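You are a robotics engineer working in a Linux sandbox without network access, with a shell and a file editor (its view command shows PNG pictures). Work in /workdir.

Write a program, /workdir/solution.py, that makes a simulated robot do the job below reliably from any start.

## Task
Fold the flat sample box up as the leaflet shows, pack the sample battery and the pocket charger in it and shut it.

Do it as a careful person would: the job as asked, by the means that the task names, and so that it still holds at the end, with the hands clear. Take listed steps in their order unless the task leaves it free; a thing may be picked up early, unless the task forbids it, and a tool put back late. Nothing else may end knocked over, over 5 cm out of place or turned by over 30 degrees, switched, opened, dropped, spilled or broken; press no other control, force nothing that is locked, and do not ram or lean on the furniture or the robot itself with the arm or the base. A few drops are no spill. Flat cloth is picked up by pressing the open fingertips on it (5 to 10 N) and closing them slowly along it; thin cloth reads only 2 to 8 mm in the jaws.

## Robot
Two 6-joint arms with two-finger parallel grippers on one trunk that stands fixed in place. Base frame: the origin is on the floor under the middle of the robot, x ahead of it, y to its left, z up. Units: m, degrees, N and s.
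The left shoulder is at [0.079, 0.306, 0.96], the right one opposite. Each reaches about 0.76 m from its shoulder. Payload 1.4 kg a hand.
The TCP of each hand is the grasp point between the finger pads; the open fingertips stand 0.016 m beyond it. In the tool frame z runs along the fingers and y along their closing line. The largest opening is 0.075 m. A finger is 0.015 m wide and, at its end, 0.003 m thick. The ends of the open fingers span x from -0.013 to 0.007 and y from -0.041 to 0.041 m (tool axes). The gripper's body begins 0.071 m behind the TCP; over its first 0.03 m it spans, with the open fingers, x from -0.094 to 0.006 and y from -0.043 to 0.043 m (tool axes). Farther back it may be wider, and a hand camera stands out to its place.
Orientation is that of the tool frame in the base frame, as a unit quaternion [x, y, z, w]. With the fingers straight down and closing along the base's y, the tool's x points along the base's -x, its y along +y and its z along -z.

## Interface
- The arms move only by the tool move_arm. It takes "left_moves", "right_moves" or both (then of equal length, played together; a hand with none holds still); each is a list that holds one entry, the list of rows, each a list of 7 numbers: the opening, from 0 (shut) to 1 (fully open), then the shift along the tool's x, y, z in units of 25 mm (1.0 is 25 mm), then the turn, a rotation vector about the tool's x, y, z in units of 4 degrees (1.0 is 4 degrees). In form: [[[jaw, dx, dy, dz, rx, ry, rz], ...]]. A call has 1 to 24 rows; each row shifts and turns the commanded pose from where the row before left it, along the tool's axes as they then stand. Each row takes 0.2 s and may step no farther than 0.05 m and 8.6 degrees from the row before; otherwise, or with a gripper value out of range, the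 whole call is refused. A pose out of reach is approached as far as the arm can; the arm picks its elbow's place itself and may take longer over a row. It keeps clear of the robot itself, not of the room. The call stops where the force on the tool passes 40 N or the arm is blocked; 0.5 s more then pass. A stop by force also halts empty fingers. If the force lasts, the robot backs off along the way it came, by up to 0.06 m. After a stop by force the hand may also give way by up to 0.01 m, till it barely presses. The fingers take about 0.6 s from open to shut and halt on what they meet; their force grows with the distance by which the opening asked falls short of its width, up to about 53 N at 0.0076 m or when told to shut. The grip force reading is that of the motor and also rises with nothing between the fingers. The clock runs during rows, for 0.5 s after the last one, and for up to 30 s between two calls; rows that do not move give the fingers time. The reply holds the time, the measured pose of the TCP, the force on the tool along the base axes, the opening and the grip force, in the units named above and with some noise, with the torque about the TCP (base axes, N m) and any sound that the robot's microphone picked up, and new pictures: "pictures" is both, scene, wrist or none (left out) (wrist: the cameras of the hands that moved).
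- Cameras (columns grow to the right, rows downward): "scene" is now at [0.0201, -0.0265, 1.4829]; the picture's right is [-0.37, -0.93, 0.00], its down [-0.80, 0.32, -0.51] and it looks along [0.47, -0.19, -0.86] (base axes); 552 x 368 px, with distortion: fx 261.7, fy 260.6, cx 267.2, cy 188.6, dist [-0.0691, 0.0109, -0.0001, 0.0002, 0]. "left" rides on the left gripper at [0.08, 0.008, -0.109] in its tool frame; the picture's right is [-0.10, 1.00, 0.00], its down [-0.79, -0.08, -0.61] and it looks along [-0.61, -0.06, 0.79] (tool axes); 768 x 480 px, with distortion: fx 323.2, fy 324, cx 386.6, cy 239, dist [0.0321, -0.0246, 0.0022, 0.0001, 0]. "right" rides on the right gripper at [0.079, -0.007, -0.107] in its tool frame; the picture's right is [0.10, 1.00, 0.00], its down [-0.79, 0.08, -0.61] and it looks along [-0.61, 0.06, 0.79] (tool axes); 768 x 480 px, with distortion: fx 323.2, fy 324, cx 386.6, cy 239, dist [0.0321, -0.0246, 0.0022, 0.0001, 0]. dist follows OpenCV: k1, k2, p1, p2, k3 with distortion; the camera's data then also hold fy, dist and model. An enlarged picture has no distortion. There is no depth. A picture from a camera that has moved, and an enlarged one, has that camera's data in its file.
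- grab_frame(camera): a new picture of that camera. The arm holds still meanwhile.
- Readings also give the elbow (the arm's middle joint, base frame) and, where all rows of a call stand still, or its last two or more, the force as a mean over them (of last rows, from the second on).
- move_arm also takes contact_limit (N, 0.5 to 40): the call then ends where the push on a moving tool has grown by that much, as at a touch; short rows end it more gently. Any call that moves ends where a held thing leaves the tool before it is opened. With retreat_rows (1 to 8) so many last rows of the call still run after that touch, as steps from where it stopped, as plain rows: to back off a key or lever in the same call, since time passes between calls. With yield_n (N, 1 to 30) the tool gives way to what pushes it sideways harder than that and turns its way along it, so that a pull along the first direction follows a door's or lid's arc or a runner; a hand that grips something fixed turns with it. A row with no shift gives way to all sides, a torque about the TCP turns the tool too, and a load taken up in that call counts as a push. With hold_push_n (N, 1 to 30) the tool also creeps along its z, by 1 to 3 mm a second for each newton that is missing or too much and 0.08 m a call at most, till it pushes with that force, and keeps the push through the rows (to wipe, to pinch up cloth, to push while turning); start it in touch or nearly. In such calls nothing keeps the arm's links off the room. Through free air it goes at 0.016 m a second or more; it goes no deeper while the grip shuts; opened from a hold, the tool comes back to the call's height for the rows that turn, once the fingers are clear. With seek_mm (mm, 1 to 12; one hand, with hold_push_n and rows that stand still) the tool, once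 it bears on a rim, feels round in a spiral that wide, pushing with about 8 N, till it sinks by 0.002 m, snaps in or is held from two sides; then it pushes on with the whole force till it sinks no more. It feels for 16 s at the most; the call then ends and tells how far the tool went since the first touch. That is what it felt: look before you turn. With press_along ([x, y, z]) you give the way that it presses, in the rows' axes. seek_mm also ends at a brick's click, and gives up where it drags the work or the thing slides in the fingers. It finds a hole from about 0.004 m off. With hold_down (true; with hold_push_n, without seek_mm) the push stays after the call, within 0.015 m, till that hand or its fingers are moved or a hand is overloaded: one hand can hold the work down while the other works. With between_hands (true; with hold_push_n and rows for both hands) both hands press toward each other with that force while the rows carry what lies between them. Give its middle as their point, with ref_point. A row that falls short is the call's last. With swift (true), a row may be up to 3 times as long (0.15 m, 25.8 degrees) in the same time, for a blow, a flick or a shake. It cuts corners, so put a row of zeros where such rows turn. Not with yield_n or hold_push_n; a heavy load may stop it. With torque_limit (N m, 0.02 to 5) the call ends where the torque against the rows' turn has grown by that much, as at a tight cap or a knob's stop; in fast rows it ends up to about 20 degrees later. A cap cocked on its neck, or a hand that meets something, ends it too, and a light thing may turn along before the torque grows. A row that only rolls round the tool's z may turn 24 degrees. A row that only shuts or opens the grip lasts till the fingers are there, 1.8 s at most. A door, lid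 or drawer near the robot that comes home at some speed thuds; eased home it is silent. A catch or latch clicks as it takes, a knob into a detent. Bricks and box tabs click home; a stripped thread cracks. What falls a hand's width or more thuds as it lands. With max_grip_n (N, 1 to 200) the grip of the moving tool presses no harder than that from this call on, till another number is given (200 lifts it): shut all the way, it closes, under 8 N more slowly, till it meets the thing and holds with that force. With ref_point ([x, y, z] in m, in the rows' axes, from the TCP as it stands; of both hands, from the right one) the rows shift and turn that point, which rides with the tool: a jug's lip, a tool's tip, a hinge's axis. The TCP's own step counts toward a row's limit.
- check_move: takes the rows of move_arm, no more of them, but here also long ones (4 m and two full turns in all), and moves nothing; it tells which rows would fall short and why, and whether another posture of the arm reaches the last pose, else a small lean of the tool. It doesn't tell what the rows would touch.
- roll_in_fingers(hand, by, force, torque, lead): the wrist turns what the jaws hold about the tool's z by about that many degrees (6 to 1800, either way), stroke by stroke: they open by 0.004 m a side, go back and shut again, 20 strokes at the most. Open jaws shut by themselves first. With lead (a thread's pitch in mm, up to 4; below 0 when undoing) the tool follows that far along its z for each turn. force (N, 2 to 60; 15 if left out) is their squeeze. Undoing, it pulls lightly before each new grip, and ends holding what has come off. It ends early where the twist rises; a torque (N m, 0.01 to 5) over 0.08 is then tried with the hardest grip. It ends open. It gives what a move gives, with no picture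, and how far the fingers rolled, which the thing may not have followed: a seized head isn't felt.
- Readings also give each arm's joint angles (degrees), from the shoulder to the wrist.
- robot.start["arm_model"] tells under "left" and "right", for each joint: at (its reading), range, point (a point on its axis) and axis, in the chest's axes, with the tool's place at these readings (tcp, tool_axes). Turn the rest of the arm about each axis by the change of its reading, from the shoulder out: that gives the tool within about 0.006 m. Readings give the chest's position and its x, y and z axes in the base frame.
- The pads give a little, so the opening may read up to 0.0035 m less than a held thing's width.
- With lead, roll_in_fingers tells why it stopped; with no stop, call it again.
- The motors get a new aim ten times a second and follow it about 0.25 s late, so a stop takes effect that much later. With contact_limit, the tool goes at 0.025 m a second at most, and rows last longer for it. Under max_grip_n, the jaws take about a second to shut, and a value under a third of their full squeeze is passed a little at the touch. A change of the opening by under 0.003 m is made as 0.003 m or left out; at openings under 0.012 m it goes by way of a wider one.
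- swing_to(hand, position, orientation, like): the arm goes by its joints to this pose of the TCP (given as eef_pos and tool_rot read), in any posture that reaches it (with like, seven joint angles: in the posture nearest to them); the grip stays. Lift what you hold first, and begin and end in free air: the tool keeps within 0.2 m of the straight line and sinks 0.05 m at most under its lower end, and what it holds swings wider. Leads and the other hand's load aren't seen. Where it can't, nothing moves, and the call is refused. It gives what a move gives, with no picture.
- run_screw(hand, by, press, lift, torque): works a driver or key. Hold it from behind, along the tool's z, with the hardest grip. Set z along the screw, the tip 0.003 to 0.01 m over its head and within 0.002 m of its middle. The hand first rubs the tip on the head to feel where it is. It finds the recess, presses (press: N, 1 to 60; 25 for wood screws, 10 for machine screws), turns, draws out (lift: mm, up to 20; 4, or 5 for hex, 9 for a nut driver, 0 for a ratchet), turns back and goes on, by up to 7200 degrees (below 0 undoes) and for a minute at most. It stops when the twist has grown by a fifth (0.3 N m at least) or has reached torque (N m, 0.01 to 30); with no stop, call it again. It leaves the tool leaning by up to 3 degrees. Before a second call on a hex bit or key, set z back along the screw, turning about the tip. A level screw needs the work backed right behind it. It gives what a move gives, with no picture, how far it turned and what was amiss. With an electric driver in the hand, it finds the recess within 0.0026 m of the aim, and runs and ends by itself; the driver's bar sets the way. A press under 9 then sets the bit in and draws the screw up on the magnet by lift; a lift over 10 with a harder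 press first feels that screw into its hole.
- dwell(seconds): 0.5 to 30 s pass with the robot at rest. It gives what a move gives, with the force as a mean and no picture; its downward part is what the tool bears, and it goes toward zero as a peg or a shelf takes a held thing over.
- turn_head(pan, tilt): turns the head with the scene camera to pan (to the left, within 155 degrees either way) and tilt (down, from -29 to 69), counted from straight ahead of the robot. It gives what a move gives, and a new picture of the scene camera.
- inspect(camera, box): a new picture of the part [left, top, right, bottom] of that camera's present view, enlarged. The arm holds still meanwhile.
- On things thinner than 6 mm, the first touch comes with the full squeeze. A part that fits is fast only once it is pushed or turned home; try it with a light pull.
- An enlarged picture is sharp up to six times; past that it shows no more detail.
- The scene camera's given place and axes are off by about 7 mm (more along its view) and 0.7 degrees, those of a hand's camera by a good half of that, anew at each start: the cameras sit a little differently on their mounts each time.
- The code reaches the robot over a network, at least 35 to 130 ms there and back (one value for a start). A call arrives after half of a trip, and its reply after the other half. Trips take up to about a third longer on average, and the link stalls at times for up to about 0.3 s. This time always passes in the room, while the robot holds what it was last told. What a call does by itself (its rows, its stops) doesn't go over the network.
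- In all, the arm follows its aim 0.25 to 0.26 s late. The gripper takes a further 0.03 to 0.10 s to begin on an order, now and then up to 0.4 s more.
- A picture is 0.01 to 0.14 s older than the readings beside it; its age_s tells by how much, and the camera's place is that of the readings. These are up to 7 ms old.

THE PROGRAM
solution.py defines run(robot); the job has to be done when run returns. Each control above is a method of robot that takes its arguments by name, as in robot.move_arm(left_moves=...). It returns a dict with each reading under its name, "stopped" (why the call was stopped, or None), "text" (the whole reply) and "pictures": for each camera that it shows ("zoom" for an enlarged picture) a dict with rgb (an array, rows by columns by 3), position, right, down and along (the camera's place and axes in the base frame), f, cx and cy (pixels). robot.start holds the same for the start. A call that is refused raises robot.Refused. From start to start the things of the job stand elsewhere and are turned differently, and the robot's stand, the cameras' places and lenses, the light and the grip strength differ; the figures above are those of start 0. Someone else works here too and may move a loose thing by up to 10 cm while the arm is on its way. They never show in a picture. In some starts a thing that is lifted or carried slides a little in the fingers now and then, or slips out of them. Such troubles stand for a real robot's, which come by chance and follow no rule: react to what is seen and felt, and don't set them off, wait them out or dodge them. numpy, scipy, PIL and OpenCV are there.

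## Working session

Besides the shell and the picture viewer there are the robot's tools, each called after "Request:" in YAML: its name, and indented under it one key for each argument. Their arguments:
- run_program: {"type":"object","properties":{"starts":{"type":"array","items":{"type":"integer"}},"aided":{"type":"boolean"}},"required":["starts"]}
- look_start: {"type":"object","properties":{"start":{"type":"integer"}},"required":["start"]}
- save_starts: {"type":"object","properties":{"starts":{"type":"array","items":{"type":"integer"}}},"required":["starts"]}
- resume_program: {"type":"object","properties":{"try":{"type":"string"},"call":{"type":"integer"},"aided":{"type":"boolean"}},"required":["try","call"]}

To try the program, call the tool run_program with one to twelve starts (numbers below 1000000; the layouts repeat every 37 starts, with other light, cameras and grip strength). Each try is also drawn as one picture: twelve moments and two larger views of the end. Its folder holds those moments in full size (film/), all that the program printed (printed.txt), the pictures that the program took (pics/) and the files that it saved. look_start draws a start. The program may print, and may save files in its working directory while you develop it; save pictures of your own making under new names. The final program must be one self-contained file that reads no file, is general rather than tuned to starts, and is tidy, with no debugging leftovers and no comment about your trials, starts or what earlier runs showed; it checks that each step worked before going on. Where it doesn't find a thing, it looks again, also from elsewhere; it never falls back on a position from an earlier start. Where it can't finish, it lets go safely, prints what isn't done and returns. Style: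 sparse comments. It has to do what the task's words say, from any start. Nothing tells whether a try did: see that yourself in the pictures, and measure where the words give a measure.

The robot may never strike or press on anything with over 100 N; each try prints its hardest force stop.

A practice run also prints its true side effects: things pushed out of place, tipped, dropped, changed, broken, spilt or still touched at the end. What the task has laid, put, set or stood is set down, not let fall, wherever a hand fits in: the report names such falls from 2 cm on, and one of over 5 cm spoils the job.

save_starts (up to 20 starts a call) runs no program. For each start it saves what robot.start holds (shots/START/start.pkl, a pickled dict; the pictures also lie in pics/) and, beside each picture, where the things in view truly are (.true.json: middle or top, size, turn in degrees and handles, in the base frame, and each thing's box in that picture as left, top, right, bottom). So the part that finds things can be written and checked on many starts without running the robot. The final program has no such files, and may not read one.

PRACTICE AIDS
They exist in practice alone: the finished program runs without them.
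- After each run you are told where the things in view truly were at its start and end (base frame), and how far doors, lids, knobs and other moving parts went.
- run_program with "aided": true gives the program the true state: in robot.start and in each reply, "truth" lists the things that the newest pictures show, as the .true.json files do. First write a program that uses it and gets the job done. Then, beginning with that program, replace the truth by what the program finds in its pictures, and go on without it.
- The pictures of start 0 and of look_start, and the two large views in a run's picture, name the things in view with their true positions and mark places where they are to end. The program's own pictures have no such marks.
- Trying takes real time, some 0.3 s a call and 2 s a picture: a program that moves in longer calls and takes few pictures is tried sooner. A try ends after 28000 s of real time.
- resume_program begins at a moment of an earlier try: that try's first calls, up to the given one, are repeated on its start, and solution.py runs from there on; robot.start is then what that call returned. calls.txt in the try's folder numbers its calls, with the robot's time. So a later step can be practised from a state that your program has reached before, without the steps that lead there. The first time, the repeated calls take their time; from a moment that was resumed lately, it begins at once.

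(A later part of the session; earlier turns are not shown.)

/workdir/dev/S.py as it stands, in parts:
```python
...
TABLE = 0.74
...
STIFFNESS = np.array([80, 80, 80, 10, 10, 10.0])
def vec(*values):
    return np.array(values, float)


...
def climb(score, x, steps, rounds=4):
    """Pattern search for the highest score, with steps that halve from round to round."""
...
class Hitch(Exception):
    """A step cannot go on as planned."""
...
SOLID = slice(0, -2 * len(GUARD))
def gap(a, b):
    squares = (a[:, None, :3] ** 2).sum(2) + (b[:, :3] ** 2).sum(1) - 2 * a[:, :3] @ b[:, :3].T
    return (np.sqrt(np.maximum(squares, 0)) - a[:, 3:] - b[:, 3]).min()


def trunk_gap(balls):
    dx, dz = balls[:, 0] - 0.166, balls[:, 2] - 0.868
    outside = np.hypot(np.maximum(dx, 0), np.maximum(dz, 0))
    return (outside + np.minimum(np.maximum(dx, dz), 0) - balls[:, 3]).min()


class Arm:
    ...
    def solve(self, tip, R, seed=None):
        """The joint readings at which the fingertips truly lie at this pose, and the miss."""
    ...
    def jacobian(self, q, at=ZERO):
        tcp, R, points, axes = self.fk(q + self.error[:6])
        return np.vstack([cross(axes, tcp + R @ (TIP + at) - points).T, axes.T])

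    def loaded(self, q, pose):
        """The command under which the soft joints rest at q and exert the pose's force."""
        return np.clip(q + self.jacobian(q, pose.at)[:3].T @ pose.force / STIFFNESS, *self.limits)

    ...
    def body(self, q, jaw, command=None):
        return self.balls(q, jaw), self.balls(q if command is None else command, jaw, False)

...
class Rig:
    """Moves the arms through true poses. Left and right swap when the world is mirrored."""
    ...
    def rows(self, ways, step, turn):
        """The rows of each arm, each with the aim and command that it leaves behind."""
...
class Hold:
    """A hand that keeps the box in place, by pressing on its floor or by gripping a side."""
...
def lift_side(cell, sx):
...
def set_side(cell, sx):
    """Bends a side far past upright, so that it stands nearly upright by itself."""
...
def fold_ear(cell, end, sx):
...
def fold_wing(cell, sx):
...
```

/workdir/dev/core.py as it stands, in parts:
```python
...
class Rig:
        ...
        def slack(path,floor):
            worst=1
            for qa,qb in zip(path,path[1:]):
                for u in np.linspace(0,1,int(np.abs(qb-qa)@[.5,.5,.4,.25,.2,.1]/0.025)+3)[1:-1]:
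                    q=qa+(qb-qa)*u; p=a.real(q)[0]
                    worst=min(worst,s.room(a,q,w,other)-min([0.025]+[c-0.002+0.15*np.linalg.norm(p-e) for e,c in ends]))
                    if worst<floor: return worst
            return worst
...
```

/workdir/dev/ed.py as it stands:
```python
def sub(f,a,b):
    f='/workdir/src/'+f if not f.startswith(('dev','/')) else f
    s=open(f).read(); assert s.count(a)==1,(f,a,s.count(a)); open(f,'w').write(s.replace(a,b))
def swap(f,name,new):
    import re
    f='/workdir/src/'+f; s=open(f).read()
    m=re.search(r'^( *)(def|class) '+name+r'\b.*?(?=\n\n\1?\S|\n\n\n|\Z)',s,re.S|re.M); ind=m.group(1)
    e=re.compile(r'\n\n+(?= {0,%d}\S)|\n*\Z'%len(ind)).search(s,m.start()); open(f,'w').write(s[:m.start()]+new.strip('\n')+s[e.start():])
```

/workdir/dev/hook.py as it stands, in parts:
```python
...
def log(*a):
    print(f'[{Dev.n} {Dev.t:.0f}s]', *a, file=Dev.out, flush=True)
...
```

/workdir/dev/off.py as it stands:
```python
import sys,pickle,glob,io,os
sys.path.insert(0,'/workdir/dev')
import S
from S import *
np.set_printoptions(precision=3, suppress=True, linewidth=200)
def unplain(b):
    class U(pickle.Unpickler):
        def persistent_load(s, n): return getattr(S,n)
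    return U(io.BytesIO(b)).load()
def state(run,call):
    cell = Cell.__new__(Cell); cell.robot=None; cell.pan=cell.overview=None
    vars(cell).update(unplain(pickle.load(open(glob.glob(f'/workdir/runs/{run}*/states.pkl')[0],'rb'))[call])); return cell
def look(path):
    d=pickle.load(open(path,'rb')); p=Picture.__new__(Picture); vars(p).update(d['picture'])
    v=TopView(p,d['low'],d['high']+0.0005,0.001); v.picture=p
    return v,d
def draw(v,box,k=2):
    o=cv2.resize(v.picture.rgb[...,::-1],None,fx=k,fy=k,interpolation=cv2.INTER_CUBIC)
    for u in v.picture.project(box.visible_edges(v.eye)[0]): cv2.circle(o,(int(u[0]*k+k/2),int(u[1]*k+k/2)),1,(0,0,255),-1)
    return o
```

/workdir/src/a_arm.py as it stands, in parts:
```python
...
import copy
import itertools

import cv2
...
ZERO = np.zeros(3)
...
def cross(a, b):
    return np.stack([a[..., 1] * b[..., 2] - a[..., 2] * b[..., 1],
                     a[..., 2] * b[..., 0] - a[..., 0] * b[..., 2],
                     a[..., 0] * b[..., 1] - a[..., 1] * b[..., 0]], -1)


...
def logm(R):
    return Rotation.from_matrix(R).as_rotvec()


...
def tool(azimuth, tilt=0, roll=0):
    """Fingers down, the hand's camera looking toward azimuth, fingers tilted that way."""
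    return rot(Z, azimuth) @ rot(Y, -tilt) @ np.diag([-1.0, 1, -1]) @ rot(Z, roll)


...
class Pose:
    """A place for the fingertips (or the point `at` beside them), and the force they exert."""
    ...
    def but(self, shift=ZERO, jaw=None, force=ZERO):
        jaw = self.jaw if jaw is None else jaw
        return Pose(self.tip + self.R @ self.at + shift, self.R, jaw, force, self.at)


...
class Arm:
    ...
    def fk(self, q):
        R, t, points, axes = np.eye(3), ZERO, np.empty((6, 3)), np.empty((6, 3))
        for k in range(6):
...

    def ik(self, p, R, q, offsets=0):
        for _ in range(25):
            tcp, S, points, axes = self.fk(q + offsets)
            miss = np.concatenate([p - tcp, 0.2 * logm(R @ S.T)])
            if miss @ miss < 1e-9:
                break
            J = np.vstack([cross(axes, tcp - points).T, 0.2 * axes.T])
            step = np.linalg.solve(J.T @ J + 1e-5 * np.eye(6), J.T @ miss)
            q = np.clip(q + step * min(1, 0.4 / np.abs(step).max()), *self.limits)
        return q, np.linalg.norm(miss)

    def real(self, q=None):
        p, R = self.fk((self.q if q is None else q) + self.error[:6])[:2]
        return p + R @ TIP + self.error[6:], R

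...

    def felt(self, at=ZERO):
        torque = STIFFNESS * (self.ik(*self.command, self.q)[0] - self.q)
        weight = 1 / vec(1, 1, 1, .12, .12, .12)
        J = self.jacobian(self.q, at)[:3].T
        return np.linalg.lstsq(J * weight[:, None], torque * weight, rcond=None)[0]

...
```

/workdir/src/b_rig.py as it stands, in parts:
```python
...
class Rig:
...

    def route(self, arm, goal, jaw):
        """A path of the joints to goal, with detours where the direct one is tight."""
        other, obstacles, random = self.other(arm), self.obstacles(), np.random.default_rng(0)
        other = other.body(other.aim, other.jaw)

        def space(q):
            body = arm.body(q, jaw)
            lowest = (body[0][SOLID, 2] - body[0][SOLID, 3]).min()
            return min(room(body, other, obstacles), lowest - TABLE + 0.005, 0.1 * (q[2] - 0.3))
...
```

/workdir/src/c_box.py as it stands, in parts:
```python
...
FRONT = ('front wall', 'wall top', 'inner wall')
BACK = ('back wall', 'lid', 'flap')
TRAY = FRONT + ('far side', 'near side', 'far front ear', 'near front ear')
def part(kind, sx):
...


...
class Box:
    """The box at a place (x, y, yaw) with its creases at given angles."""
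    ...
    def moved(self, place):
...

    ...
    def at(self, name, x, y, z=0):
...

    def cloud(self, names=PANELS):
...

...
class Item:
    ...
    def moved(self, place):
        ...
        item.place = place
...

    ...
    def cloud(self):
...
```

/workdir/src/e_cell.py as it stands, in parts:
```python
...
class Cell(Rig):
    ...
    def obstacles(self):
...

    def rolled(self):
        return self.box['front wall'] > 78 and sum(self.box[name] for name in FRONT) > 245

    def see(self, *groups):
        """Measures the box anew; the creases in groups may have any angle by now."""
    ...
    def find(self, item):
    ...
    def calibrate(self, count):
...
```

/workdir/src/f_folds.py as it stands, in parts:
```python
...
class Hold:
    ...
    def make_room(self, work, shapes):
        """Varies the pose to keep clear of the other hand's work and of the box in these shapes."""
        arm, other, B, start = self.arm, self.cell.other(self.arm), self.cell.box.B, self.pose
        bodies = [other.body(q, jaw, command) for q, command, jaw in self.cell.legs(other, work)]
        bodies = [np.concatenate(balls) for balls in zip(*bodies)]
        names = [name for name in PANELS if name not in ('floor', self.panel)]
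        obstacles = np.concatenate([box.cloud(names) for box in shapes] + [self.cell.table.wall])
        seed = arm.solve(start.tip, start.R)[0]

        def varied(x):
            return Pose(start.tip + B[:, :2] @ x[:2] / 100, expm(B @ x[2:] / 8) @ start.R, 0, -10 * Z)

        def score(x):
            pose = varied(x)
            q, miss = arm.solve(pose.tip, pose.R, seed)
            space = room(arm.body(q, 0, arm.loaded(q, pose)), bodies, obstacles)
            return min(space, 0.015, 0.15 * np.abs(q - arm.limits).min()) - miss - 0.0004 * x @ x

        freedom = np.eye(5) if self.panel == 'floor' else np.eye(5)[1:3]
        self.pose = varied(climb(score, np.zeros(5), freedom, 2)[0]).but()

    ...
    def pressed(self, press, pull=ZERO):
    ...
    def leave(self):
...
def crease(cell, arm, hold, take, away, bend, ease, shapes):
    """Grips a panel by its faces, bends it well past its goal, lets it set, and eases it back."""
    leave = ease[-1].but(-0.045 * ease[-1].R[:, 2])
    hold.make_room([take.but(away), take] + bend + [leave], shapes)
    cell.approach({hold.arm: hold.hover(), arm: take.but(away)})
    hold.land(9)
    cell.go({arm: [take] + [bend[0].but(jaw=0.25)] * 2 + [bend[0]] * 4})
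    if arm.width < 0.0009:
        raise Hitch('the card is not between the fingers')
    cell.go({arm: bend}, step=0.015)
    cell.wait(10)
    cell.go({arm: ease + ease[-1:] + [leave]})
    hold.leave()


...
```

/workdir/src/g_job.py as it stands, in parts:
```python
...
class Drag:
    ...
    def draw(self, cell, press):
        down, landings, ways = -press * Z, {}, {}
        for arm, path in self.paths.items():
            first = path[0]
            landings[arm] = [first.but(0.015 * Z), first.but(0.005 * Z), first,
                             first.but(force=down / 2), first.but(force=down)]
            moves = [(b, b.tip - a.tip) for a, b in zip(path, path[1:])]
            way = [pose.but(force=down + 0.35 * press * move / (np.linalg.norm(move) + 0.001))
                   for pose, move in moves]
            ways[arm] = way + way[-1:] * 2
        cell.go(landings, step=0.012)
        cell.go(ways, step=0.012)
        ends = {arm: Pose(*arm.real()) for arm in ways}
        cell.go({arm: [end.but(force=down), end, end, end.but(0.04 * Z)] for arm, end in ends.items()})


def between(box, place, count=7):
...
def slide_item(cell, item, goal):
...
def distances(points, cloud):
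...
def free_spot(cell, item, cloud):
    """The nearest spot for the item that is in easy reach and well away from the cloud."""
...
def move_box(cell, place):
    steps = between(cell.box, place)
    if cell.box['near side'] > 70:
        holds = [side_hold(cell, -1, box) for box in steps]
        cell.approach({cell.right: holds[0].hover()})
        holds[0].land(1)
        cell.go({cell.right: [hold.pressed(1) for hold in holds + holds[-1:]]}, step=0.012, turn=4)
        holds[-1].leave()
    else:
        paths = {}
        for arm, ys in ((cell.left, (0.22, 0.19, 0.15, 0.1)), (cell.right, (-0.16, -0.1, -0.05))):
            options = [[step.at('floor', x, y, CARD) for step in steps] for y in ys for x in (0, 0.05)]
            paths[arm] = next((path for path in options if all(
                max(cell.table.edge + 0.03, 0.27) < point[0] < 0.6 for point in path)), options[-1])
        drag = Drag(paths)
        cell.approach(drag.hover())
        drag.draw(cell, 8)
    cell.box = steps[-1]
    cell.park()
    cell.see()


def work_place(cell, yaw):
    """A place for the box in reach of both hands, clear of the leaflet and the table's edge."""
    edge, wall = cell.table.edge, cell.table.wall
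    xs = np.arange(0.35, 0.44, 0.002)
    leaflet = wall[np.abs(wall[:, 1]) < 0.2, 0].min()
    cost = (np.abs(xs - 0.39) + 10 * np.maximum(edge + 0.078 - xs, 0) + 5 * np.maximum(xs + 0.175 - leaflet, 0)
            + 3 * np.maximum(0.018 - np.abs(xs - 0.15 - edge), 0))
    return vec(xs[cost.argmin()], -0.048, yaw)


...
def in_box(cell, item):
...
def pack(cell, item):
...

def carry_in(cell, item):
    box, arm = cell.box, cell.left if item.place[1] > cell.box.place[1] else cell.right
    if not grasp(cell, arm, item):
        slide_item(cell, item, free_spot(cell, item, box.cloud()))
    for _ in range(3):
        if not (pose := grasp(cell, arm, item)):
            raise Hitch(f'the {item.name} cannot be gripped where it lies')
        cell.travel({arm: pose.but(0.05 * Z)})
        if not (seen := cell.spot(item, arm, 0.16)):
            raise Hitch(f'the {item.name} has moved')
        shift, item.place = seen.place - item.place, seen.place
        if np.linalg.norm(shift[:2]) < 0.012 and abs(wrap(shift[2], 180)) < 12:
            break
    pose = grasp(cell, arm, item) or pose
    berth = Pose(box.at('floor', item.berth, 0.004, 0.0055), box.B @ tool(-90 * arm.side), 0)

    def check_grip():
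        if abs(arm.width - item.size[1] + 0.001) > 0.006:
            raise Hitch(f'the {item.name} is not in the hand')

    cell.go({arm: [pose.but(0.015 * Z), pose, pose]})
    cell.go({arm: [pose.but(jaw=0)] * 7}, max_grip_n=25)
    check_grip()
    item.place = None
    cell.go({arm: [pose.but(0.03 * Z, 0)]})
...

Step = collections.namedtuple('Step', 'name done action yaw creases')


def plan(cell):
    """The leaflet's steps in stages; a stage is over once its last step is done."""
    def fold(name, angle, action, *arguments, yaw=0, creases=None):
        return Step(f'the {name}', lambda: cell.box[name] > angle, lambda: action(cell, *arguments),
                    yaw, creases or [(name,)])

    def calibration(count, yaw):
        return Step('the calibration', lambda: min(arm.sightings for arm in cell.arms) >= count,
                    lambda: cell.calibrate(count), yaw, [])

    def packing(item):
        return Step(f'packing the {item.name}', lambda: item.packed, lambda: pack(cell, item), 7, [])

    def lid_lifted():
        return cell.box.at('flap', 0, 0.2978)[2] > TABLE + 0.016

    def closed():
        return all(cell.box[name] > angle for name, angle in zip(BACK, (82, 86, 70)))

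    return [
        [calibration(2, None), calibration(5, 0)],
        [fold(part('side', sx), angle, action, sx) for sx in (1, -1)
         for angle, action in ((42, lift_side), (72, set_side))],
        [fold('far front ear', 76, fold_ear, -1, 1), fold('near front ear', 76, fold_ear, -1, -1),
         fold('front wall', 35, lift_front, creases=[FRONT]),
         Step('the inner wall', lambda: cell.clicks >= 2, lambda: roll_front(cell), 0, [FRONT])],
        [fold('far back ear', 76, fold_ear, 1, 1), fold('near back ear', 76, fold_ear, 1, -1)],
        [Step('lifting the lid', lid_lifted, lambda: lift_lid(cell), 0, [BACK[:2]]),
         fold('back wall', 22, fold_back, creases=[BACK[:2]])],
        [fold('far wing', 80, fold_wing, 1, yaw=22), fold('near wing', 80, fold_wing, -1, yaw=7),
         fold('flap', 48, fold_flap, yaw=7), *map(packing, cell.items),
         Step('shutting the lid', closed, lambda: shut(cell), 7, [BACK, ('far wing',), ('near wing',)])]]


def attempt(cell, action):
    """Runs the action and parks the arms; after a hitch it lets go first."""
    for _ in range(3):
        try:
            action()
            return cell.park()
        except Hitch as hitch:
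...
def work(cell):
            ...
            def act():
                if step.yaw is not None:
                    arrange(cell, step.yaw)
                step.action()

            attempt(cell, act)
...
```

```bash
cd /workdir; cat > dev/lg <<'P'
#!/bin/bash
# compact log: dev/lg 049_start2 [from call] [to call]
awk -v a=${2:-0} -v b=${3:-99999} '{n=substr($1,2)+0; if ($1 !~ /^\[/ || (n>=a && n<=b)) print}' /workdir/runs/$1/log.txt | sed -E 's/S\+[=~](89|90|91) S-[=~](88|89|90|91) FE\+[=~](89|90) FE-[=~](89|90) fr[=~]9[01] top[=~][0-9]+(\(est 81\))? in[=~][0-9]+(\(est 98\))?/TRAY/; s/ [0-9]+s$//; s/ \(the readings are from.*//; s/BE\+[=~](8[6-9]|9[0-5]) BE-[=~](8[6-9]|9[0-5])/BE/' | awk '/=====/{printf "\n%s", $0; next} /\] see/{sub(/^\[[^]]*\] see box/," >"); printf "%s", $0; next} {printf "\n   %s", $0}' | cut -c1-${W:-220}; echo
P
chmod +x dev/lg; ls runs | tail -3; for r in $(ls runs | tail -3); do echo "#### $r"; dev/lg $r | grep -v learn | head -40; done
```

```text
049_start11
049_start18
049_start2
#### 049_start11
 > 0.477 -0.061 -6 err(-15,5,1.1) 
   [10 6s] find battery [ 0.571  0.267 -3.75 ] err(-19,5,0) z0.748 tilt0
   [12 6s] find charger [ 0.564 -0.473 -6.375] err(-10,5,-0) z0.749 tilt0
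[13 6s] ===== the calibration
[28 27s] ===== the calibration
   [29 27s] slide_item battery [0.496 0.356]
   [36 42s] find battery [ 0.5    0.353 -0.375] err(-20,5,3) z0.748 tilt0
   [37 42s] move_box [ 0.428 -0.048  0.   ] > 0.457 -0.055 -3 err(-15,4,0.8) 
   [46 62s] move_box [ 0.428 -0.048  0.   ] > 0.452 -0.055 -2 err(-15,5,0.7) 
[76 112s] ===== the far side
   [77 112s] find battery [ 0.499  0.352 -1.5  ] err(-21,4,2) z0.748 tilt0
   [78 112s] HITCH ('a pose is out of reach',) legs:279 < make_room:1042 < lift:1124 < lift_side:1149 < act:1672 < attempt:1649 > 0.452 -0.055 -2 err(-15,5,0.7) 
[81 113s] ===== the far side
   [83 113s] HITCH ('a pose is out of reach',) legs:279 < make_room:1042 < lift:1124 < lift_side:1149 < act:1672 < attempt:1649 > 0.452 -0.055 -2 err(-15,4,0.7) 
[86 116s] ===== the far side
   [87 116s] find battery [ 0.5    0.353 -0.75 ] err(-20,5,2) z0.748 tilt0
   [88 116s] HITCH ('a pose is out of reach',) legs:279 < make_room:1042 < lift:1124 < lift_side:1149 < act:1672 < attempt:1649 > 0.452 -0.055 -2 err(-15,5,0.7) 
[91 118s] ===== the far side
   [92 118s] find battery [ 0.499  0.352 -1.5  ] err(-21,4,2) z0.748 tilt0
   [93 118s] HITCH ('a pose is out of reach',) legs:279 < make_room:1042 < lift:1124 < lift_side:1149 < act:1672 < attempt:1649 > 0.452 -0.055 -2 err(-15,4,0.7) 
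[96 120s] ===== the far side
   [98 120s] HITCH ('a pose is out of reach',) legs:279 < make_room:1042 < lift:1124 < lift_side:1149 < act:1672 < attempt:1649 > 0.452 -0.055 -2 err(-15,5,0.7) 
[101 122s] ===== the far side
   [102 122s] find battery [ 0.5    0.353 -0.75 ] err(-20,5,2) z0.748 tilt0
   [103 122s] HITCH ('a pose is out of reach',) legs:279 < make_room:1042 < lift:1124 < lift_side:1149 < act:1672 < attempt:1649 > 0.452 -0.055 -2 err(-15,4,0.7) 
   [106 123s] END 96s real {'swing_to': 5, 'move_arm': 57, 'turn_head': 1, 'inspect': 18, 'grab_frame': 9}

#### 049_start18
 > 0.350 -0.115 14 err(6,8,-0.3) 
   [10 8s] find battery [ 0.413  0.226 90.   ] err(7,7,2) z0.748 tilt0
   [12 8s] find charger [ 0.308 -0.394 38.125] err(3,8,0) z0.749 tilt0
[13 8s] ===== the calibration
[28 34s] ===== the calibration
   [29 34s] slide_item battery [0.412 0.356]
   [37 58s] find battery [ 0.411  0.354 88.5  ] err(6,6,0) z0.748 tilt0
   [38 58s] move_box [ 0.35  -0.048  0.   ] > 0.347 -0.069 4 err(5,7,0.1) 
   [47 83s] move_box [ 0.35  -0.048  0.   ] > 0.347 -0.064 3 err(5,8,-0.2) 
[78 141s] ===== the far side > 0.347 -0.064 3 err(6,7,-0.2) S+~72
[95 188s] ===== the far side > 0.347 -0.064 3 err(6,7,-0.2) S+~82
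[110 239s] ===== the near side
   [115 261s] STOPPED stopped in row 19 (right hand): the arm was blocked (arm near the robot's body); the commanded pose is now the measured one | t: 261.2 left_eef_pos: [0.3646, -0.0256, 0.7946] left_tool_rot: [0.174, 
   [115 261s] HITCH ("stopped in row 19 (right hand): the arm was blocked (arm near the robot's body); the commanded pose is now the measured one",) go:322 < travel:380 < approach:995 < lift:1125 < lift_side:1149 > 0.347
[127 281s] ===== the near side
   [132 304s] STOPPED stopped in row 19 (right hand): the arm was blocked (arm near the robot's body); the commanded pose is now the measured one | t: 303.6 left_eef_pos: [0.3603, -0.0254, 0.7938] left_tool_rot: [0.173, 
   [132 304s] HITCH ("stopped in row 19 (right hand): the arm was blocked (arm near the robot's body); the commanded pose is now the measured one",) go:322 < travel:380 < approach:995 < lift:1125 < lift_side:1149 > 0.347
[144 324s] ===== the near side
   [149 347s] STOPPED stopped in row 19 (right hand): the arm was blocked (arm near the robot's body); the commanded pose is now the measured one | t: 346.7 left_eef_pos: [0.3602, -0.0272, 0.7925] left_tool_rot: [0.174, 
   [149 347s] HITCH ("stopped in row 19 (right hand): the arm was blocked (arm near the robot's body); the commanded pose is now the measured one",) go:322 < travel:380 < approach:995 < lift:1125 < lift_side:1149 > 0.347
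[161 367s] ===== the near side
   [166 389s] STOPPED stopped in row 19 (right hand): the arm was blocked (arm near the robot's body); the commanded pose is now the measured one | t: 389.2 left_eef_pos: [0.3605, -0.0256, 0.7938] left_tool_rot: [0.173, 
   [166 389s] HITCH ("stopped in row 19 (right hand): the arm was blocked (arm near the robot's body); the commanded pose is now the measured one",) go:322 < travel:380 < approach:995 < lift:1125 < lift_side:1149 > 0.347
[178 409s] ===== the near side
   [183 431s] STOPPED stopped in row 19 (right hand): the arm was blocked (arm near the robot's body); the commanded pose is now the measured one | t: 431.1 left_eef_pos: [0.3597, -0.0257, 0.7943] left_tool_rot: [0.171, 
   [183 431s] HITCH ("stopped in row 19 (right hand): the arm was blocked (arm near the robot's body); the commanded pose is now the measured one",) go:322 < travel:380 < approach:995 < lift:1125 < lift_side:1149 > 0.347
[195 451s] ===== the near side
   [200 470s] STOPPED stopped in row 19 (right hand): the arm was blocked (arm near the robot's body); the commanded pose is now the measured one | t: 469.9 left_eef_pos: [0.3595, -0.0265, 0.7935] left_tool_rot: [0.173, 
   [200 470s] HITCH ("stopped in row 19 (right hand): the arm was blocked (arm near the robot's body); the commanded pose is now the measured one",) go:322 < travel:380 < approach:995 < lift:1125 < lift_side:1149 > 0.347
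   [212 490s] END 348s real {'swing_to': 5, 'move_arm': 231, 'turn_head': 1, 'inspect': 22, 'grab_frame': 8, 'dwell': 15}

#### 049_start2
 > 0.420 -0.002 -11 err(11,-1,0.5) 
   [11 8s] find battery [  0.438  -0.462 135.5  ] err(18,-3,-0) z0.748 tilt0
   [13 8s] find charger [ 0.315  0.397 40.   ] err(5,-3,1) z0.749 tilt0
[14 8s] ===== the calibration
[29 30s] ===== the calibration
   [31 30s] move_box [ 0.392 -0.048  0.   ] > 0.390 -0.033 -4 err(12,-1,0.6) 
[61 84s] ===== the far side
   [63 84s] HITCH ('a pose is out of reach',) legs:279 < make_room:1042 < lift:1124 < lift_side:1149 < act:1672 < attempt:1649 > 0.390 -0.033 -4 err(12,-1,0.6) 
[66 86s] ===== the far side
   [68 86s] HITCH ('a pose is out of reach',) legs:279 < make_room:1042 < lift:1124 < lift_side:1149 < act:1672 < attempt:1649 > 0.390 -0.033 -4 err(12,-1,0.6) 
[71 89s] ===== the far side
   [73 89s] HITCH ('a pose is out of reach',) legs:279 < make_room:1042 < lift:1124 < lift_side:1149 < act:1672 < attempt:1649 > 0.390 -0.033 -4 err(12,-1,0.6) 
[76 91s] ===== the far side
   [78 91s] HITCH ('a pose is out of reach',) legs:279 < make_room:1042 < lift:1124 < lift_side:1149 < act:1672 < attempt:1649 > 0.390 -0.033 -4 err(12,-1,0.6) 
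[81 93s] ===== the far side
   [83 93s] HITCH ('a pose is out of reach',) legs:279 < make_room:1042 < lift:1124 < lift_side:1149 < act:1672 < attempt:1649 > 0.390 -0.033 -4 err(12,-1,0.6) 
[86 96s] ===== the far side
   [88 96s] HITCH ('a pose is out of reach',) legs:279 < make_room:1042 < lift:1124 < lift_side:1149 < act:1672 < attempt:1649 > 0.390 -0.033 -4 err(12,-1,0.6) 
   [91 98s] END 77s real {'swing_to': 6, 'move_arm': 38, 'turn_head': 2, 'inspect': 17, 'grab_frame': 8}
```

```bash
cd /workdir
cat > dev/dry2.py <<'P'
from off import *
import time
class Dry:
    def __init__(s,cell,box,room=False):
        s.box,s.table,s.left,s.right,s.clicks,s.room=box,cell.table,cell.left,cell.right,0,room
        s.q,s.jaw,s.bodies,s.m,s.n,s.rows={},{},{},{},0,[]
    other=Rig.other
    def legs(s,arm,way,q=None):
        jaw=0
        for pose in way:
            q,miss=arm.solve(pose.tip,pose.R,q); jaw=jaw if pose.jaw is None else pose.jaw
            yield q,arm.loaded(q,pose),jaw
    def wait(s,t): pass
    def feel_card(s,arm): pass
    def note(s,k,v):
        if v<s.m.get(k,(1,))[0]: s.m[k]=(v,s.n)
    def go(s,ways,**k):
        n=max(map(len,ways.values())); last={}
        for i in range(n):
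            s.n+=1; new=False
            for arm,w in ways.items():
                p=w[min(i,len(w)-1)]; h='L' if arm is s.left else 'R'
                if last.get(arm) is p: continue
                last[arm]=p; new=True
                q,miss=arm.solve(p.tip,p.R,s.q.get(arm)); s.q[arm]=q; s.jaw[arm]=s.jaw.get(arm,0) if p.jaw is None else p.jaw
                c=q+arm.jacobian(q,p.at)[:3].T@p.force/STIFFNESS
                b=s.bodies[arm]=arm.body(q,s.jaw[arm],np.clip(c,*arm.limits))
                lim=np.minimum(c-arm.limits[0],arm.limits[1]-c); lim[2]=min(lim[2],q[2]-0.3); j=lim.argmin()
                s.note(h+'reach',-miss if miss>0.001 else 0.15*lim[j]); s.note('trunk',trunk_gap(b[1])); s.note('xmax',-(b[0][SOLID][:,0]+b[0][SOLID][:,3])[b[0][SOLID][:,2]<1.03].max())
                s.rows.append((s.n,h,np.degrees(q).round().astype(int),round(miss*1e3),round(trunk_gap(b[1])*1e3),np.degrees(c).round().astype(int)))
            if new and len(s.bodies)==2:
                a,b=s.bodies.values(); s.note('gap',min(gap(a[0],b[0])-0.004,gap(a[1],b[1])-0.01))
    def approach(s,goals): s.go({a:[p] for a,p in goals.items()})
    travel=approach
def nominal(run='044',call=58):
    c=state(run,call)
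    for a in c.arms: a.error=a.error*0; a.width=0.002
    c.table.wall=np.array([[1,0,TABLE,0]]); return c
S1=['far side','near side']; FE=['far front ear','near front ear']; BE=['far back ear','near back ear']
def shape(k):
    seq=[{}, {'far side':70},{'far side':81},{'near side':66},{'near side':81},{'far front ear':90},{'near front ear':90,'near side':78},{'front wall':50,'wall top':2,'inner wall':1},
     dict(zip(TRAY,(90,81,98,90,90,90,90))),{'far back ear':90},{'near back ear':90},{'back wall':5,'lid':12},{'back wall':40,'lid':16},{'far wing':90,'back wall':35},{'near wing':90,'back wall':32},{'flap':60,'back wall':24}]
    a={}
    for d in seq[:k+1]: a.update(d)
    return a
STEPS=[('lift far',lambda c:lift_side(c,1),0),('set far',lambda c:set_side(c,1),0),('lift near',lambda c:lift_side(c,-1),0),('set near',lambda c:set_side(c,-1),0),
 ('FE far',lambda c:fold_ear(c,-1,1),0),('FE near',lambda c:fold_ear(c,-1,-1),0),('front',lift_front,0),('roll',roll_front,0),('BE far',lambda c:fold_ear(c,1,1),0),('BE near',lambda c:fold_ear(c,1,-1),0),
 ('lid',lift_lid,0),('back',fold_back,0),('W far',lambda c:fold_wing(c,1),22),('W near',lambda c:fold_wing(c,-1),7),('flap',fold_flap,7),('shut',shut,7)]
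real_room=Hold.make_room
def rehearse(c,k,place,room=False):
    Hold.make_room=real_room if room else (lambda *a: None)
    d=Dry(c,Box(place,shape(k))); STEPS[k][1](d); return d
def fmt(d): return ' '.join(f"{k}{abs(d.m[k][0])*1e3 if k=='xmax' else d.m[k][0]*1e3:4.0f}@{d.m[k][1]:<2d}" for k in ('Lreach','Rreach','trunk','gap','xmax') if k in d.m)
if __name__=='__main__':
    c=nominal()
    for k,(n,f,yaw) in enumerate(STEPS):
        t=time.time(); d=rehearse(c,k,(0.39,-0.048,yaw)); t=time.time()-t; e=rehearse(c,k,(0.39,-0.048,yaw),True)
        print(f'{n:9s}',fmt(d),f"| tuned gap {e.m['gap'][0]*1e3:.0f}  {t:.2f}s")
P
cd dev && python3 dry2.py
```

```text
lift far  Lreach 149@34 Rreach  -2@9  trunk  43@7  gap  17@10 xmax 622@1  | tuned gap 17  0.05s
set far   Lreach 149@28 Rreach   7@1  trunk  46@7  gap  57@1  xmax 657@8  | tuned gap 57  0.03s
lift near Lreach  95@1  Rreach  79@28 trunk  37@1  gap   5@13 xmax 553@1  | tuned gap 10  0.04s
set near  Lreach  95@1  Rreach  49@8  trunk  21@8  gap  39@16 xmax 553@1  | tuned gap 35  0.03s
FE far    Lreach 120@7  Rreach  45@34 trunk  89@7  gap  10@25 xmax 601@1  | tuned gap 15  0.03s
FE near   Lreach 133@1  Rreach  42@1  trunk  76@32 gap  11@25 xmax 534@1  | tuned gap 15  0.03s
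front     Lreach 126@2  Rreach 106@16 trunk  76@28 gap  39@24 xmax 542@9  | tuned gap 35  0.04sTraceback (most recent call last):
  File "/workdir/dev/dry2.py", line 57, in <module>
    t=time.time(); d=rehearse(c,k,(0.39,-0.048,yaw)); t=time.time()-t; e=rehearse(c,k,(0.39,-0.048,yaw),True)
                     ~~~~~~~~^^^^^^^^^^^^^^^^^^^^^^^
  File "/workdir/dev/dry2.py", line 52, in rehearse
    d=Dry(c,Box(place,shape(k))); STEPS[k][1](d); return d
                                  ~~~~~~~~~~~^^^
  File "/workdir/dev/S.py", line 1260, in roll_front
    if cell.rolled():
       ^^^^^^^^^^^
AttributeError: 'Dry' object has no attribute 'rolled'
```

```bash
cd /workdir && python3 - <<'P'
import sys; sys.path.insert(0,'dev')
from ed import *
sub('e_cell.py',"""    def rolled(self):
        return self.box['front wall'] > 78 and sum(self.box[name] for name in FRONT) > 245

""","""    def feel_card(self, arm):
        if arm.width < 0.0009:
            raise Hitch('the card is not between the fingers')

""")
sub('f_folds.py',"    if cell.rolled():\n","    if front > 78 and front + top + inner > 245:\n")
sub('f_folds.py',"""    if arm.width < 0.0009:
        raise Hitch('the card is not between the fingers')
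""","    cell.feel_card(arm)\n")
P
./build; cd dev; python3 dry2.py | tail -9; cat > u5.py <<'P'
from dry2 import *
c=nominal()
ks=[int(a) for a in sys.argv[1:]] or range(16)
print('step: per x: best worst-margin (y,yaw) | at default y,yaw')
for k in ks:
    n,f,yaw0=STEPS[k]; out=f'{n:9s}'
    for x in (0.34,0.365,0.39,0.415,0.44):
        def sc(p):
            m=rehearse(c,k,(x,p[0],p[1])).m
            v={'L':m.get('Lreach',(1,))[0],'R':m['Rreach'][0],'t':m['trunk'][0]-0.015,'g':m['gap'][0]}; w=min(v,key=v.get)
            return min(v[w],0.008),w
        p0=vec(-0.048,yaw0); p,b=climb(lambda p: sc(p)[0]-0.02*abs(p[0]-p0[0])-0.00006*abs(p[1]-yaw0),p0,np.diag([0.04,12]),2)
        (a,w),(b,w2)=sc(p0),sc(p); out+=f' |{x:.3f} {w}{a*1e3:3.0f}>{w2}{b*1e3:3.0f} ({p[0]*100:3.0f},{p[1]:3.0f})'
    print(out,flush=True)
P
python3 u5.py
```

```text
roll      Lreach 125@1  Rreach  33@26 trunk  21@71 gap  12@92 xmax 567@1  | tuned gap 12  0.08s
BE far    Lreach -22@1  Rreach  87@9  trunk  74@9  gap  12@25 xmax 583@36 | tuned gap 14  0.04s
BE near   Lreach  15@1  Rreach 122@1  trunk  48@32 gap  11@30 xmax 572@1  | tuned gap 11  0.03s
lid       Lreach 101@26 Rreach  86@9  trunk  72@9  gap 139@23 xmax 540@11 | tuned gap 139  0.04s
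back      Lreach  39@23 Rreach  87@9  trunk  74@9  gap  64@23 xmax 467@10 | tuned gap 64  0.03s
W far     Lreach  67@34 Rreach  62@39 trunk 101@9  gap  87@24 xmax 581@18 | tuned gap 87  0.03s
W near    Lreach  33@10 Rreach  99@9  trunk   8@10 gap  48@32 xmax 436@26 | tuned gap 48  0.03s
flap      Lreach  41@26 Rreach  99@9  trunk  43@25 gap  28@26 xmax 428@26 | tuned gap 28  0.03s
shut      Lreach  50@1  Rreach  65@11 trunk  -3@6  gap  21@22 xmax 519@11 | tuned gap 21  0.06s
step: per x: best worst-margin (y,yaw) | at default y,yaw
lift far  |0.340 t-18>t-11 ( -5,  6) |0.365 t  6>t  8 ( -5,  6) |0.390 R -2>R  8 ( -7,  0) |0.415 R-329>g-36 ( -7, 12) |0.440 R-35>R-35 ( -5,  0)
set far   |0.340 t-16>t-10 ( -5,  6) |0.365 t  8>R  8 ( -5,  6) |0.390 R  7>R  8 ( -7,  0) |0.415 R-316>t  8 ( -5,-12) |0.440 R-326>R  8 ( -5,-18)
lift near |0.340 t-28>t-22 ( -5, 12) |0.365 t -3>t  3 ( -5, 12) |0.390 g  5>g  8 ( -5, 18) |0.415 g  7>g  8 ( -5, 12) |0.440 g  1>g  8 ( -5,  6)
set near  |0.340 t-31>t  1 ( -5, 36) |0.365 t -7>t  8 ( -5, 30) |0.390 t  6>t  8 ( -5,  6) |0.415 t  8>t  8 ( -5,  0) |0.440 g  8>g  8 ( -5,  0)
FE far    |0.340 g  8>g  8 ( -5,  0) |0.365 g  8>g  8 ( -5,  0) |0.390 g  8>g  8 ( -5,  0) |0.415 g  8>g  8 ( -5,  0) |0.440 R-309>R  8 ( -5, -6)
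FE near   |0.340 g  8>g  8 ( -5,  0) |0.365 g  8>g  8 ( -5,  0) |0.390 g  8>g  8 ( -5,  0) |0.415 g  8>g  8 ( -5,  0) |0.440 g  8>g  8 ( -5,  0)
front     |0.340 t  8>t  8 ( -5,  0) |0.365 t  8>t  8 ( -5,  0) |0.390 g  8>g  8 ( -5,  0) |0.415 g  8>g  8 ( -5,  0) |0.440 g  8>g  8 ( -5,  0)
roll      |0.340 t-32>g  8 ( -5, 42) |0.365 t -7>t  8 ( -5, 18) |0.390 t  6>t  8 ( -5,  6) |0.415 g  8>g  8 ( -5,  0) |0.440 g  8>g  8 ( -5,  0)
BE far    |0.340 t  8>t  8 ( -5,  0) |0.365 g  8>g  8 ( -5,  0) |0.390 L-22>g  8 ( -3,  0) |0.415 L-311>g  8 (  1,  0) |0.440 L-38>L  8 ( -3, 24)
BE near   |0.340 t -8>t  8 ( -5,-18) |0.365 L  6>t  8 ( -3,  0) |0.390 g  8>g  8 ( -5,  0) |0.415 g  8>g  8 ( -5,  0) |0.440 g  8>g  8 ( -5,  0)
lid       |0.340 t  8>t  8 ( -5,  0) |0.365 t  8>t  8 ( -5,  0) |0.390 t  8>t  8 ( -5,  0) |0.415 t  8>t  8 ( -5,  0) |0.440 t  8>t  8 ( -5,  0)
back      |0.340 t  8>t  8 ( -5,  0) |0.365 t  8>t  8 ( -5,  0) |0.390 L  8>L  8 ( -5,  0) |0.415 L  8>L  8 ( -5,  0) |0.440 L  8>L  8 ( -5,  0)
W far     |0.340 t  8>t  8 ( -5, 22) |0.365 t  8>t  8 ( -5, 22) |0.390 R  8>R  8 ( -5, 22) |0.415 R  8>R  8 ( -5, 22) |0.440 L  8>L  8 ( -5, 22)
W near    |0.340 t-31>t-31 ( -5,  7) |0.365 t-29>t-12 ( -5,  1) |0.390 t -7>t  1 ( -7,  1) |0.415 t  2>t  2 ( -5,  7) |0.440 t  8>t  8 ( -5,  7)
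flap      |0.340 t-17>t  2 ( -5, -5) |0.365 t  4>g  8 ( -5,  1) |0.390 g  8>g  8 ( -5,  7) |0.415 g  8>g  8 ( -5,  7) |0.440 g  8>g  8 ( -5,  7)
shut      |0.340 t-39>t -0 (  1, -5) |0.365 t-36>t  8 ( -5, -5) |0.390 t-18>g  8 ( -5, -5) |0.415 t  4>g  8 ( -5,  1) |0.440 g  8>g  8 ( -5,  7)
```

```bash
cd /workdir && python3 - <<'P'
import sys; sys.path.insert(0,'dev')
from ed import *
swap('a_arm.py','ik','''
    def ik(self, p, R, q, offsets=0):
        for _ in range(40):
            tcp, S, points, axes = self.fk(q + offsets)
            miss = np.concatenate([p - tcp, 0.2 * logm(R @ S.T)])
            J = np.vstack([cross(axes, tcp - points).T, 0.2 * axes.T])
            J = J * (np.clip(q + J.T @ miss, *self.limits) != q)
            damping = 1e-5 + 0.1 * np.linalg.norm(miss)
            step = np.linalg.solve(J.T @ J + damping * np.eye(6), J.T @ miss)
            q = np.clip(q + step, *self.limits)
            if step @ step < 1e-7:
                break
        return q, np.linalg.norm(miss)
''')
sub('a_arm.py',"""    def felt(self""","""    def slack(self, q, command):
        \"\"\"Roughly how far the hand is from a joint's end or from a straight elbow.\"\"\"
        return min(0.15 * np.abs(command - self.limits).min(), 0.55 * (1 - np.cos(q[2] / 2)) - 0.004)

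    def felt(self""")
sub('f_folds.py',"""            space = room(arm.body(q, 0, arm.loaded(q, pose)), bodies, obstacles)
            return min(space, 0.015, 0.15 * np.abs(q - arm.limits).min()) - miss - 0.0004 * x @ x
""","""            command = arm.loaded(q, pose)
            space = room(arm.body(q, 0, command), bodies, obstacles)
            return min(space, 0.015, arm.slack(q, command)) - miss - 0.0004 * x @ x
""")
sub('f_folds.py',"""        arm, other, B, start = self.arm,""","""        if isinstance(self.cell, Rehearsal):
            return
        arm, other, B, start = self.arm,""")
sub('b_rig.py',"""    def route(self""","""    def arrive(self, goals):
        \"\"\"Leads the commands on till the fingertips have been drawn level with their goals.\"\"\"
        leads = dict.fromkeys(goals, ZERO)
        for _ in range(4):
            lags = {arm: (pose.tip - arm.real()[0]) * [1, 1, 0] for arm, pose in goals.items()}
            if max(map(np.linalg.norm, lags.values())) < 0.002:
                break
            leads = {arm: leads[arm] + lags[arm].clip(-0.012, 0.012) for arm in goals}
            self.go({arm: [pose.but(leads[arm], force=pose.force)] * 2 for arm, pose in goals.items()})

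    def route(self""")
open('src/e_cell.py','a').write('''

class Rehearsal:
    """Stands in for the cell, to tell the least room that an action leaves with the box elsewhere."""
    other = Rig.other

    def __init__(self, cell, place, action):
        self.left, self.right, self.table, self.clicks = cell.left, cell.right, cell.table, 0
        self.box, self.joints, self.jaws, self.bodies = cell.box.moved(place), {}, {}, {}
        self.swept = [self.box.cloud()]
        self.rooms = [gap(self.swept[0], self.table.wall) - 0.012, place[0] - self.table.edge - 0.05]
        action(self)
        self.least = min(self.rooms)

    def wait(self, _):
        pass

    feel_card = wait

    def approach(self, goals):
        self.go({arm: [pose] for arm, pose in goals.items()})

    def go(self, ways, **_):
        for poses in itertools.zip_longest(*ways.values()):
            for arm, pose in zip(ways, poses):
                if pose:
                    self.take(arm, pose)
            if len(self.bodies) == 2:
                self.rooms.append(arms_gap(*self.bodies.values()) + 0.004)

    def take(self, arm, pose):
        q, miss = arm.solve(pose.tip, pose.R, self.joints.get(arm))
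        self.joints[arm], command = q, arm.loaded(q, pose)
        self.jaws[arm] = self.jaws.get(arm, 0) if pose.jaw is None else pose.jaw
        true, believed = self.bodies[arm] = arm.body(q, self.jaws[arm], command)
        self.swept.append(true[SOLID][true[SOLID, 2] - true[SOLID, 3] < TABLE + 0.03])
        self.rooms += [arm.slack(q, command) - miss, trunk_gap(believed) - 0.018,
                       gap(true[SOLID], self.table.wall)]
        x, _, z = pose.tip + pose.R @ pose.at - (self.table.edge, 0, TABLE)
        if pose.force[2] < -5:
            self.rooms.append(x + (0.03 if z > 0.02 else -0.004))
        elif pose.force[2] < 0 and z < 0.005:
            self.rooms.append(abs(x + 0.004) - 0.014)
''')
swap('b_rig.py','room','''
def arms_gap(body, other):
    return min(gap(body[0], other[0]) - 0.004, gap(body[1], other[1]) - 0.01)


def room(body, other, obstacles):
    """How far an arm is from the other arm, the trunk and the obstacles."""
    return min(arms_gap(body, other), trunk_gap(body[1]) - 0.01, gap(body[0][SOLID], obstacles) + 0.005)
''')
sub('g_job.py',"""        cell.go(ways, step=0.012)
        ends""","""        cell.go(ways, step=0.012)
        cell.arrive({arm: way[-1] for arm, way in ways.items()})
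        ends""")
sub('g_job.py',"down + 0.35 * press","down + 0.45 * press")
sub('g_job.py',"""        holds[-1].leave()
""","""        cell.arrive({cell.right: holds[-1].pressed(1)})
        holds[-1].pose = Pose(*cell.right.real(), 0)
        holds[-1].leave()
""")
swap('g_job.py','work_place','''
def work_place(cell, action):
    """The place for the box that leaves the action room enough, with the least upheaval."""
    home = vec(0.4, -0.048, 0)

    def score(place):
        upheaval = np.abs(place - cell.box.place) + 2 * np.abs(place - home)
        return min(Rehearsal(cell, place, action).least, 0.014) - upheaval @ (0.01, 0.01, 3e-5)

    starts = [home + (x, y, yaw) for x in (-0.03, 0.03) for y in (-0.08, 0) for yaw in (-20, 0, 20)]
    starts = sorted(starts + [cell.box.place], key=score)[-2:]
    found = [climb(score, start, np.diag([0.02, 0.03, 10]), 3) for start in starts]
    return max(found, key=lambda result: result[1])[0]
''')
swap('g_job.py','arrange','''
def arrange(cell, action):
    """Brings the box to where there is room for the action, and clears the items out of the way."""
    for tolerance in (0.005, 0.007, 0.01, 0.015, 1):
        trial = Rehearsal(cell, cell.box.place, action)
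        if trial.least < 0.009 - tolerance and tolerance < 1:
            better = Rehearsal(cell, work_place(cell, action), action)
            trial = better if better.least > trial.least + tolerance - 0.002 else trial
        place = trial.box.place
        swept = np.concatenate(trial.swept + [box.cloud() for box in between(cell.box, place, 4)])
        for item in cell.items:
            if not item.packed:
                cell.find(item)
                for _ in range(3):
                    if distances(item.cloud(), swept).min() < 0.035 and not in_box(cell, item):
                        slide_item(cell, item, free_spot(cell, item, swept))
        if (place == cell.box.place).all():
            return
        move_box(cell, place)
''')
swap('g_job.py','plan','''
def plan(cell):
    """The leaflet's steps in stages; a stage is over once its last step is done."""
    def step(name, done, action, creases, **arguments):
        action = functools.partial(action, **arguments)
        return Step(name, done, action, action, creases)

    def fold(name, angle, action, creases=None, **arguments):
        return step(f'the {name}', lambda: cell.box[name] > angle, action, creases or [(name,)],
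                    **arguments)

    def calibration(count, trial):
        return Step('the calibration', lambda: min(arm.sightings for arm in cell.arms) >= count,
                    lambda _: cell.calibrate(count), trial, [])

    def packing(item):
        return Step(f'packing the {item.name}', lambda: item.packed, lambda _: pack(cell, item),
                    lambda stand_in: try_berth(stand_in, item), [])

    def lid_lifted():
        return cell.box.at('flap', 0, 0.2978)[2] > TABLE + 0.016

    def closed():
        return all(cell.box[name] > angle for name, angle in zip(BACK, (82, 86, 70)))

    sides = [fold(part('side', sx), angle, action, sx=sx) for sx in (1, -1)
             for angle, action in ((42, lift_side), (72, set_side))]
    return [
        [calibration(2, None), calibration(5, sides[0].action)],
        sides,
        [*(fold(part('front ear', sx), 76, fold_ear, end=-1, sx=sx) for sx in (1, -1)),
         fold('front wall', 35, lift_front, [FRONT]),
         step('the inner wall', lambda: cell.clicks >= 2, roll_front, [FRONT])],
        [fold(part('back ear', sx), 76, fold_ear, end=1, sx=sx) for sx in (1, -1)],
        [step('lifting the lid', lid_lifted, lift_lid, [BACK[:2]]),
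         fold('back wall', 22, fold_back, [BACK[:2]])],
        [*(fold(part('wing', sx), 80, fold_wing, sx=sx) for sx in (1, -1)),
         fold('flap', 48, fold_flap), *map(packing, cell.items),
         step('shutting the lid', closed, shut, [BACK, ('far wing',), ('near wing',)])]]
''')
sub('a_arm.py',"import itertools\n","import functools\nimport itertools\n")
sub('g_job.py',"'name done action yaw creases'","'name done action trial creases'")
sub('g_job.py',"""                if step.yaw is not None:
                    arrange(cell, step.yaw)
                step.action()
""","""                if step.trial:
                    arrange(cell, step.trial)
                step.action(cell)
""")
sub('g_job.py',"""def carry_in(cell, item):
    box, arm = cell.box, cell.left if item.place[1] > cell.box.place[1] else cell.right
""","""def berth_for(cell, item):
    \"\"\"The hand on the item's side, and its pose with the item on the box's floor.\"\"\"
    box, arm = cell.box, cell.left if item.place[1] > 0 else cell.right
    return arm, Pose(box.at('floor', item.berth, 0.004, 0.0055), box.B @ tool(-90 * arm.side), 0)


def try_berth(cell, item):
    arm, berth = berth_for(cell, item)
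    cell.go({arm: [berth.but(0.085 * Z), berth]})


def carry_in(cell, item):
    box, (arm, berth) = cell.box, berth_for(cell, item)
""")
sub('g_job.py',"""    berth = Pose(box.at('floor', item.berth, 0.004, 0.0055), box.B @ tool(-90 * arm.side), 0)

    def check""","""
    def check""")
P
./build; cat > dev/u6.py <<'P'
from dry2 import *
Hold.make_room=real_room
def setup(c,edge,leaf,slope=0):
    c.table.edge=edge; c.table.wall=np.array([(leaf+slope*y,y,z,0.01) for y in np.arange(-0.25,0.2,0.016) for z in np.arange(TABLE,TABLE+.29,.028)])
if __name__=='__main__':
  c=nominal()
  for edge,leaf in eval(sys.argv[1]):
    setup(c,edge,leaf); place=vec(0.45,0,10); print('edge',edge,'leaflet',leaf); out=[]
    for k,(n,f,_) in enumerate(STEPS):
        c.box=Box(place,shape(k)); m=Rehearsal(c,place,f).least; t=time.time()
        if m<0.004:
            p=work_place(c,f); m2=Rehearsal(c,p,f).least
            if m2>m+0.003: place=p; out.append(f'{n}: {m*1e3:.0f}>{m2*1e3:.0f} ({p[0]:.3f},{p[1]:.3f},{p[2]:.0f}) {time.time()-t:.0f}s'); continue
        out.append(f'{n}: {m*1e3:.0f}')
    print('   '+'; '.join(out),flush=True)
P
cd dev; python3 u6.py "[(0.2,0.56),(0.25,0.62)]" & python3 u6.py "[(0.31,0.66),(0.365,0.72)]" > /tmp/o2; wait; cat /tmp/o2
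```

```text
edge 0.2 leaflet 0.56
   lift far: -54>-19 (0.370,-0.033,-55) 15s; set far: -19>-3 (0.370,-0.210,-10) 7s; lift near: -32>14 (0.390,-0.090,10) 12s; set near: 8; FE far: -46>14 (0.335,-0.048,-8) 13s; FE near: -7>15 (0.390,-0.048,0) 8s; front: 8; roll: -15>14 (0.390,-0.048,15) 16s; BE far: -12>14 (0.365,-0.033,18) 12s; BE near: -53>16 (0.385,0.082,-10) 12s; lid: 16; back: 8; W far: -88>15 (0.380,-0.048,30) 10s; W near: -37>14 (0.420,-0.101,0) 11s; flap: 30; shut: 24
edge 0.25 leaflet 0.62
   lift far: -54>8 (0.370,-0.048,0) 5s; set far: -26>13 (0.390,-0.158,-20) 3s; lift near: -36>14 (0.430,-0.048,10) 4s; set near: 31; FE far: -35>14 (0.380,-0.048,5) 5s; FE near: 23; front: 43; roll: 1>16 (0.400,-0.048,5) 11s; BE far: -1>16 (0.400,-0.048,10) 4s; BE near: -19>15 (0.400,-0.048,0) 6s; lid: 61; back: 37; W far: -32>16 (0.395,-0.048,20) 5s; W near: -32>14 (0.420,-0.101,0) 5s; flap: 37; shut: 24
edge 0.31 leaflet 0.66
   lift far: -54>17 (0.400,-0.046,-15) 12s; set far: 14; lift near: -15>14 (0.400,-0.048,18) 11s; set near: 25; FE far: 5; FE near: 26; front: 40; roll: 16; BE far: 16; BE near: -47>15 (0.400,-0.048,0) 7s; lid: 34; back: 34; W far: -20>21 (0.400,-0.048,12) 8s; W near: -11>14 (0.420,-0.101,0) 11s; flap: 37; shut: 24
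edge 0.365 leaflet 0.72
   lift far: -54>17 (0.440,-0.046,-38) 11s; set far: 17; lift near: -65>14 (0.430,-0.048,10) 7s; set near: 15; FE far: -9>15 (0.430,-0.048,-2) 9s; FE near: 13; front: 15; roll: 15; BE far: -24>15 (0.430,-0.033,20) 9s; BE near: -43>15 (0.430,-0.048,0) 6s; lid: 9; back: 9; W far: -36>15 (0.430,-0.048,15) 10s; W near: -2>16 (0.445,-0.048,8) 12s; flap: 27; shut: 18
```

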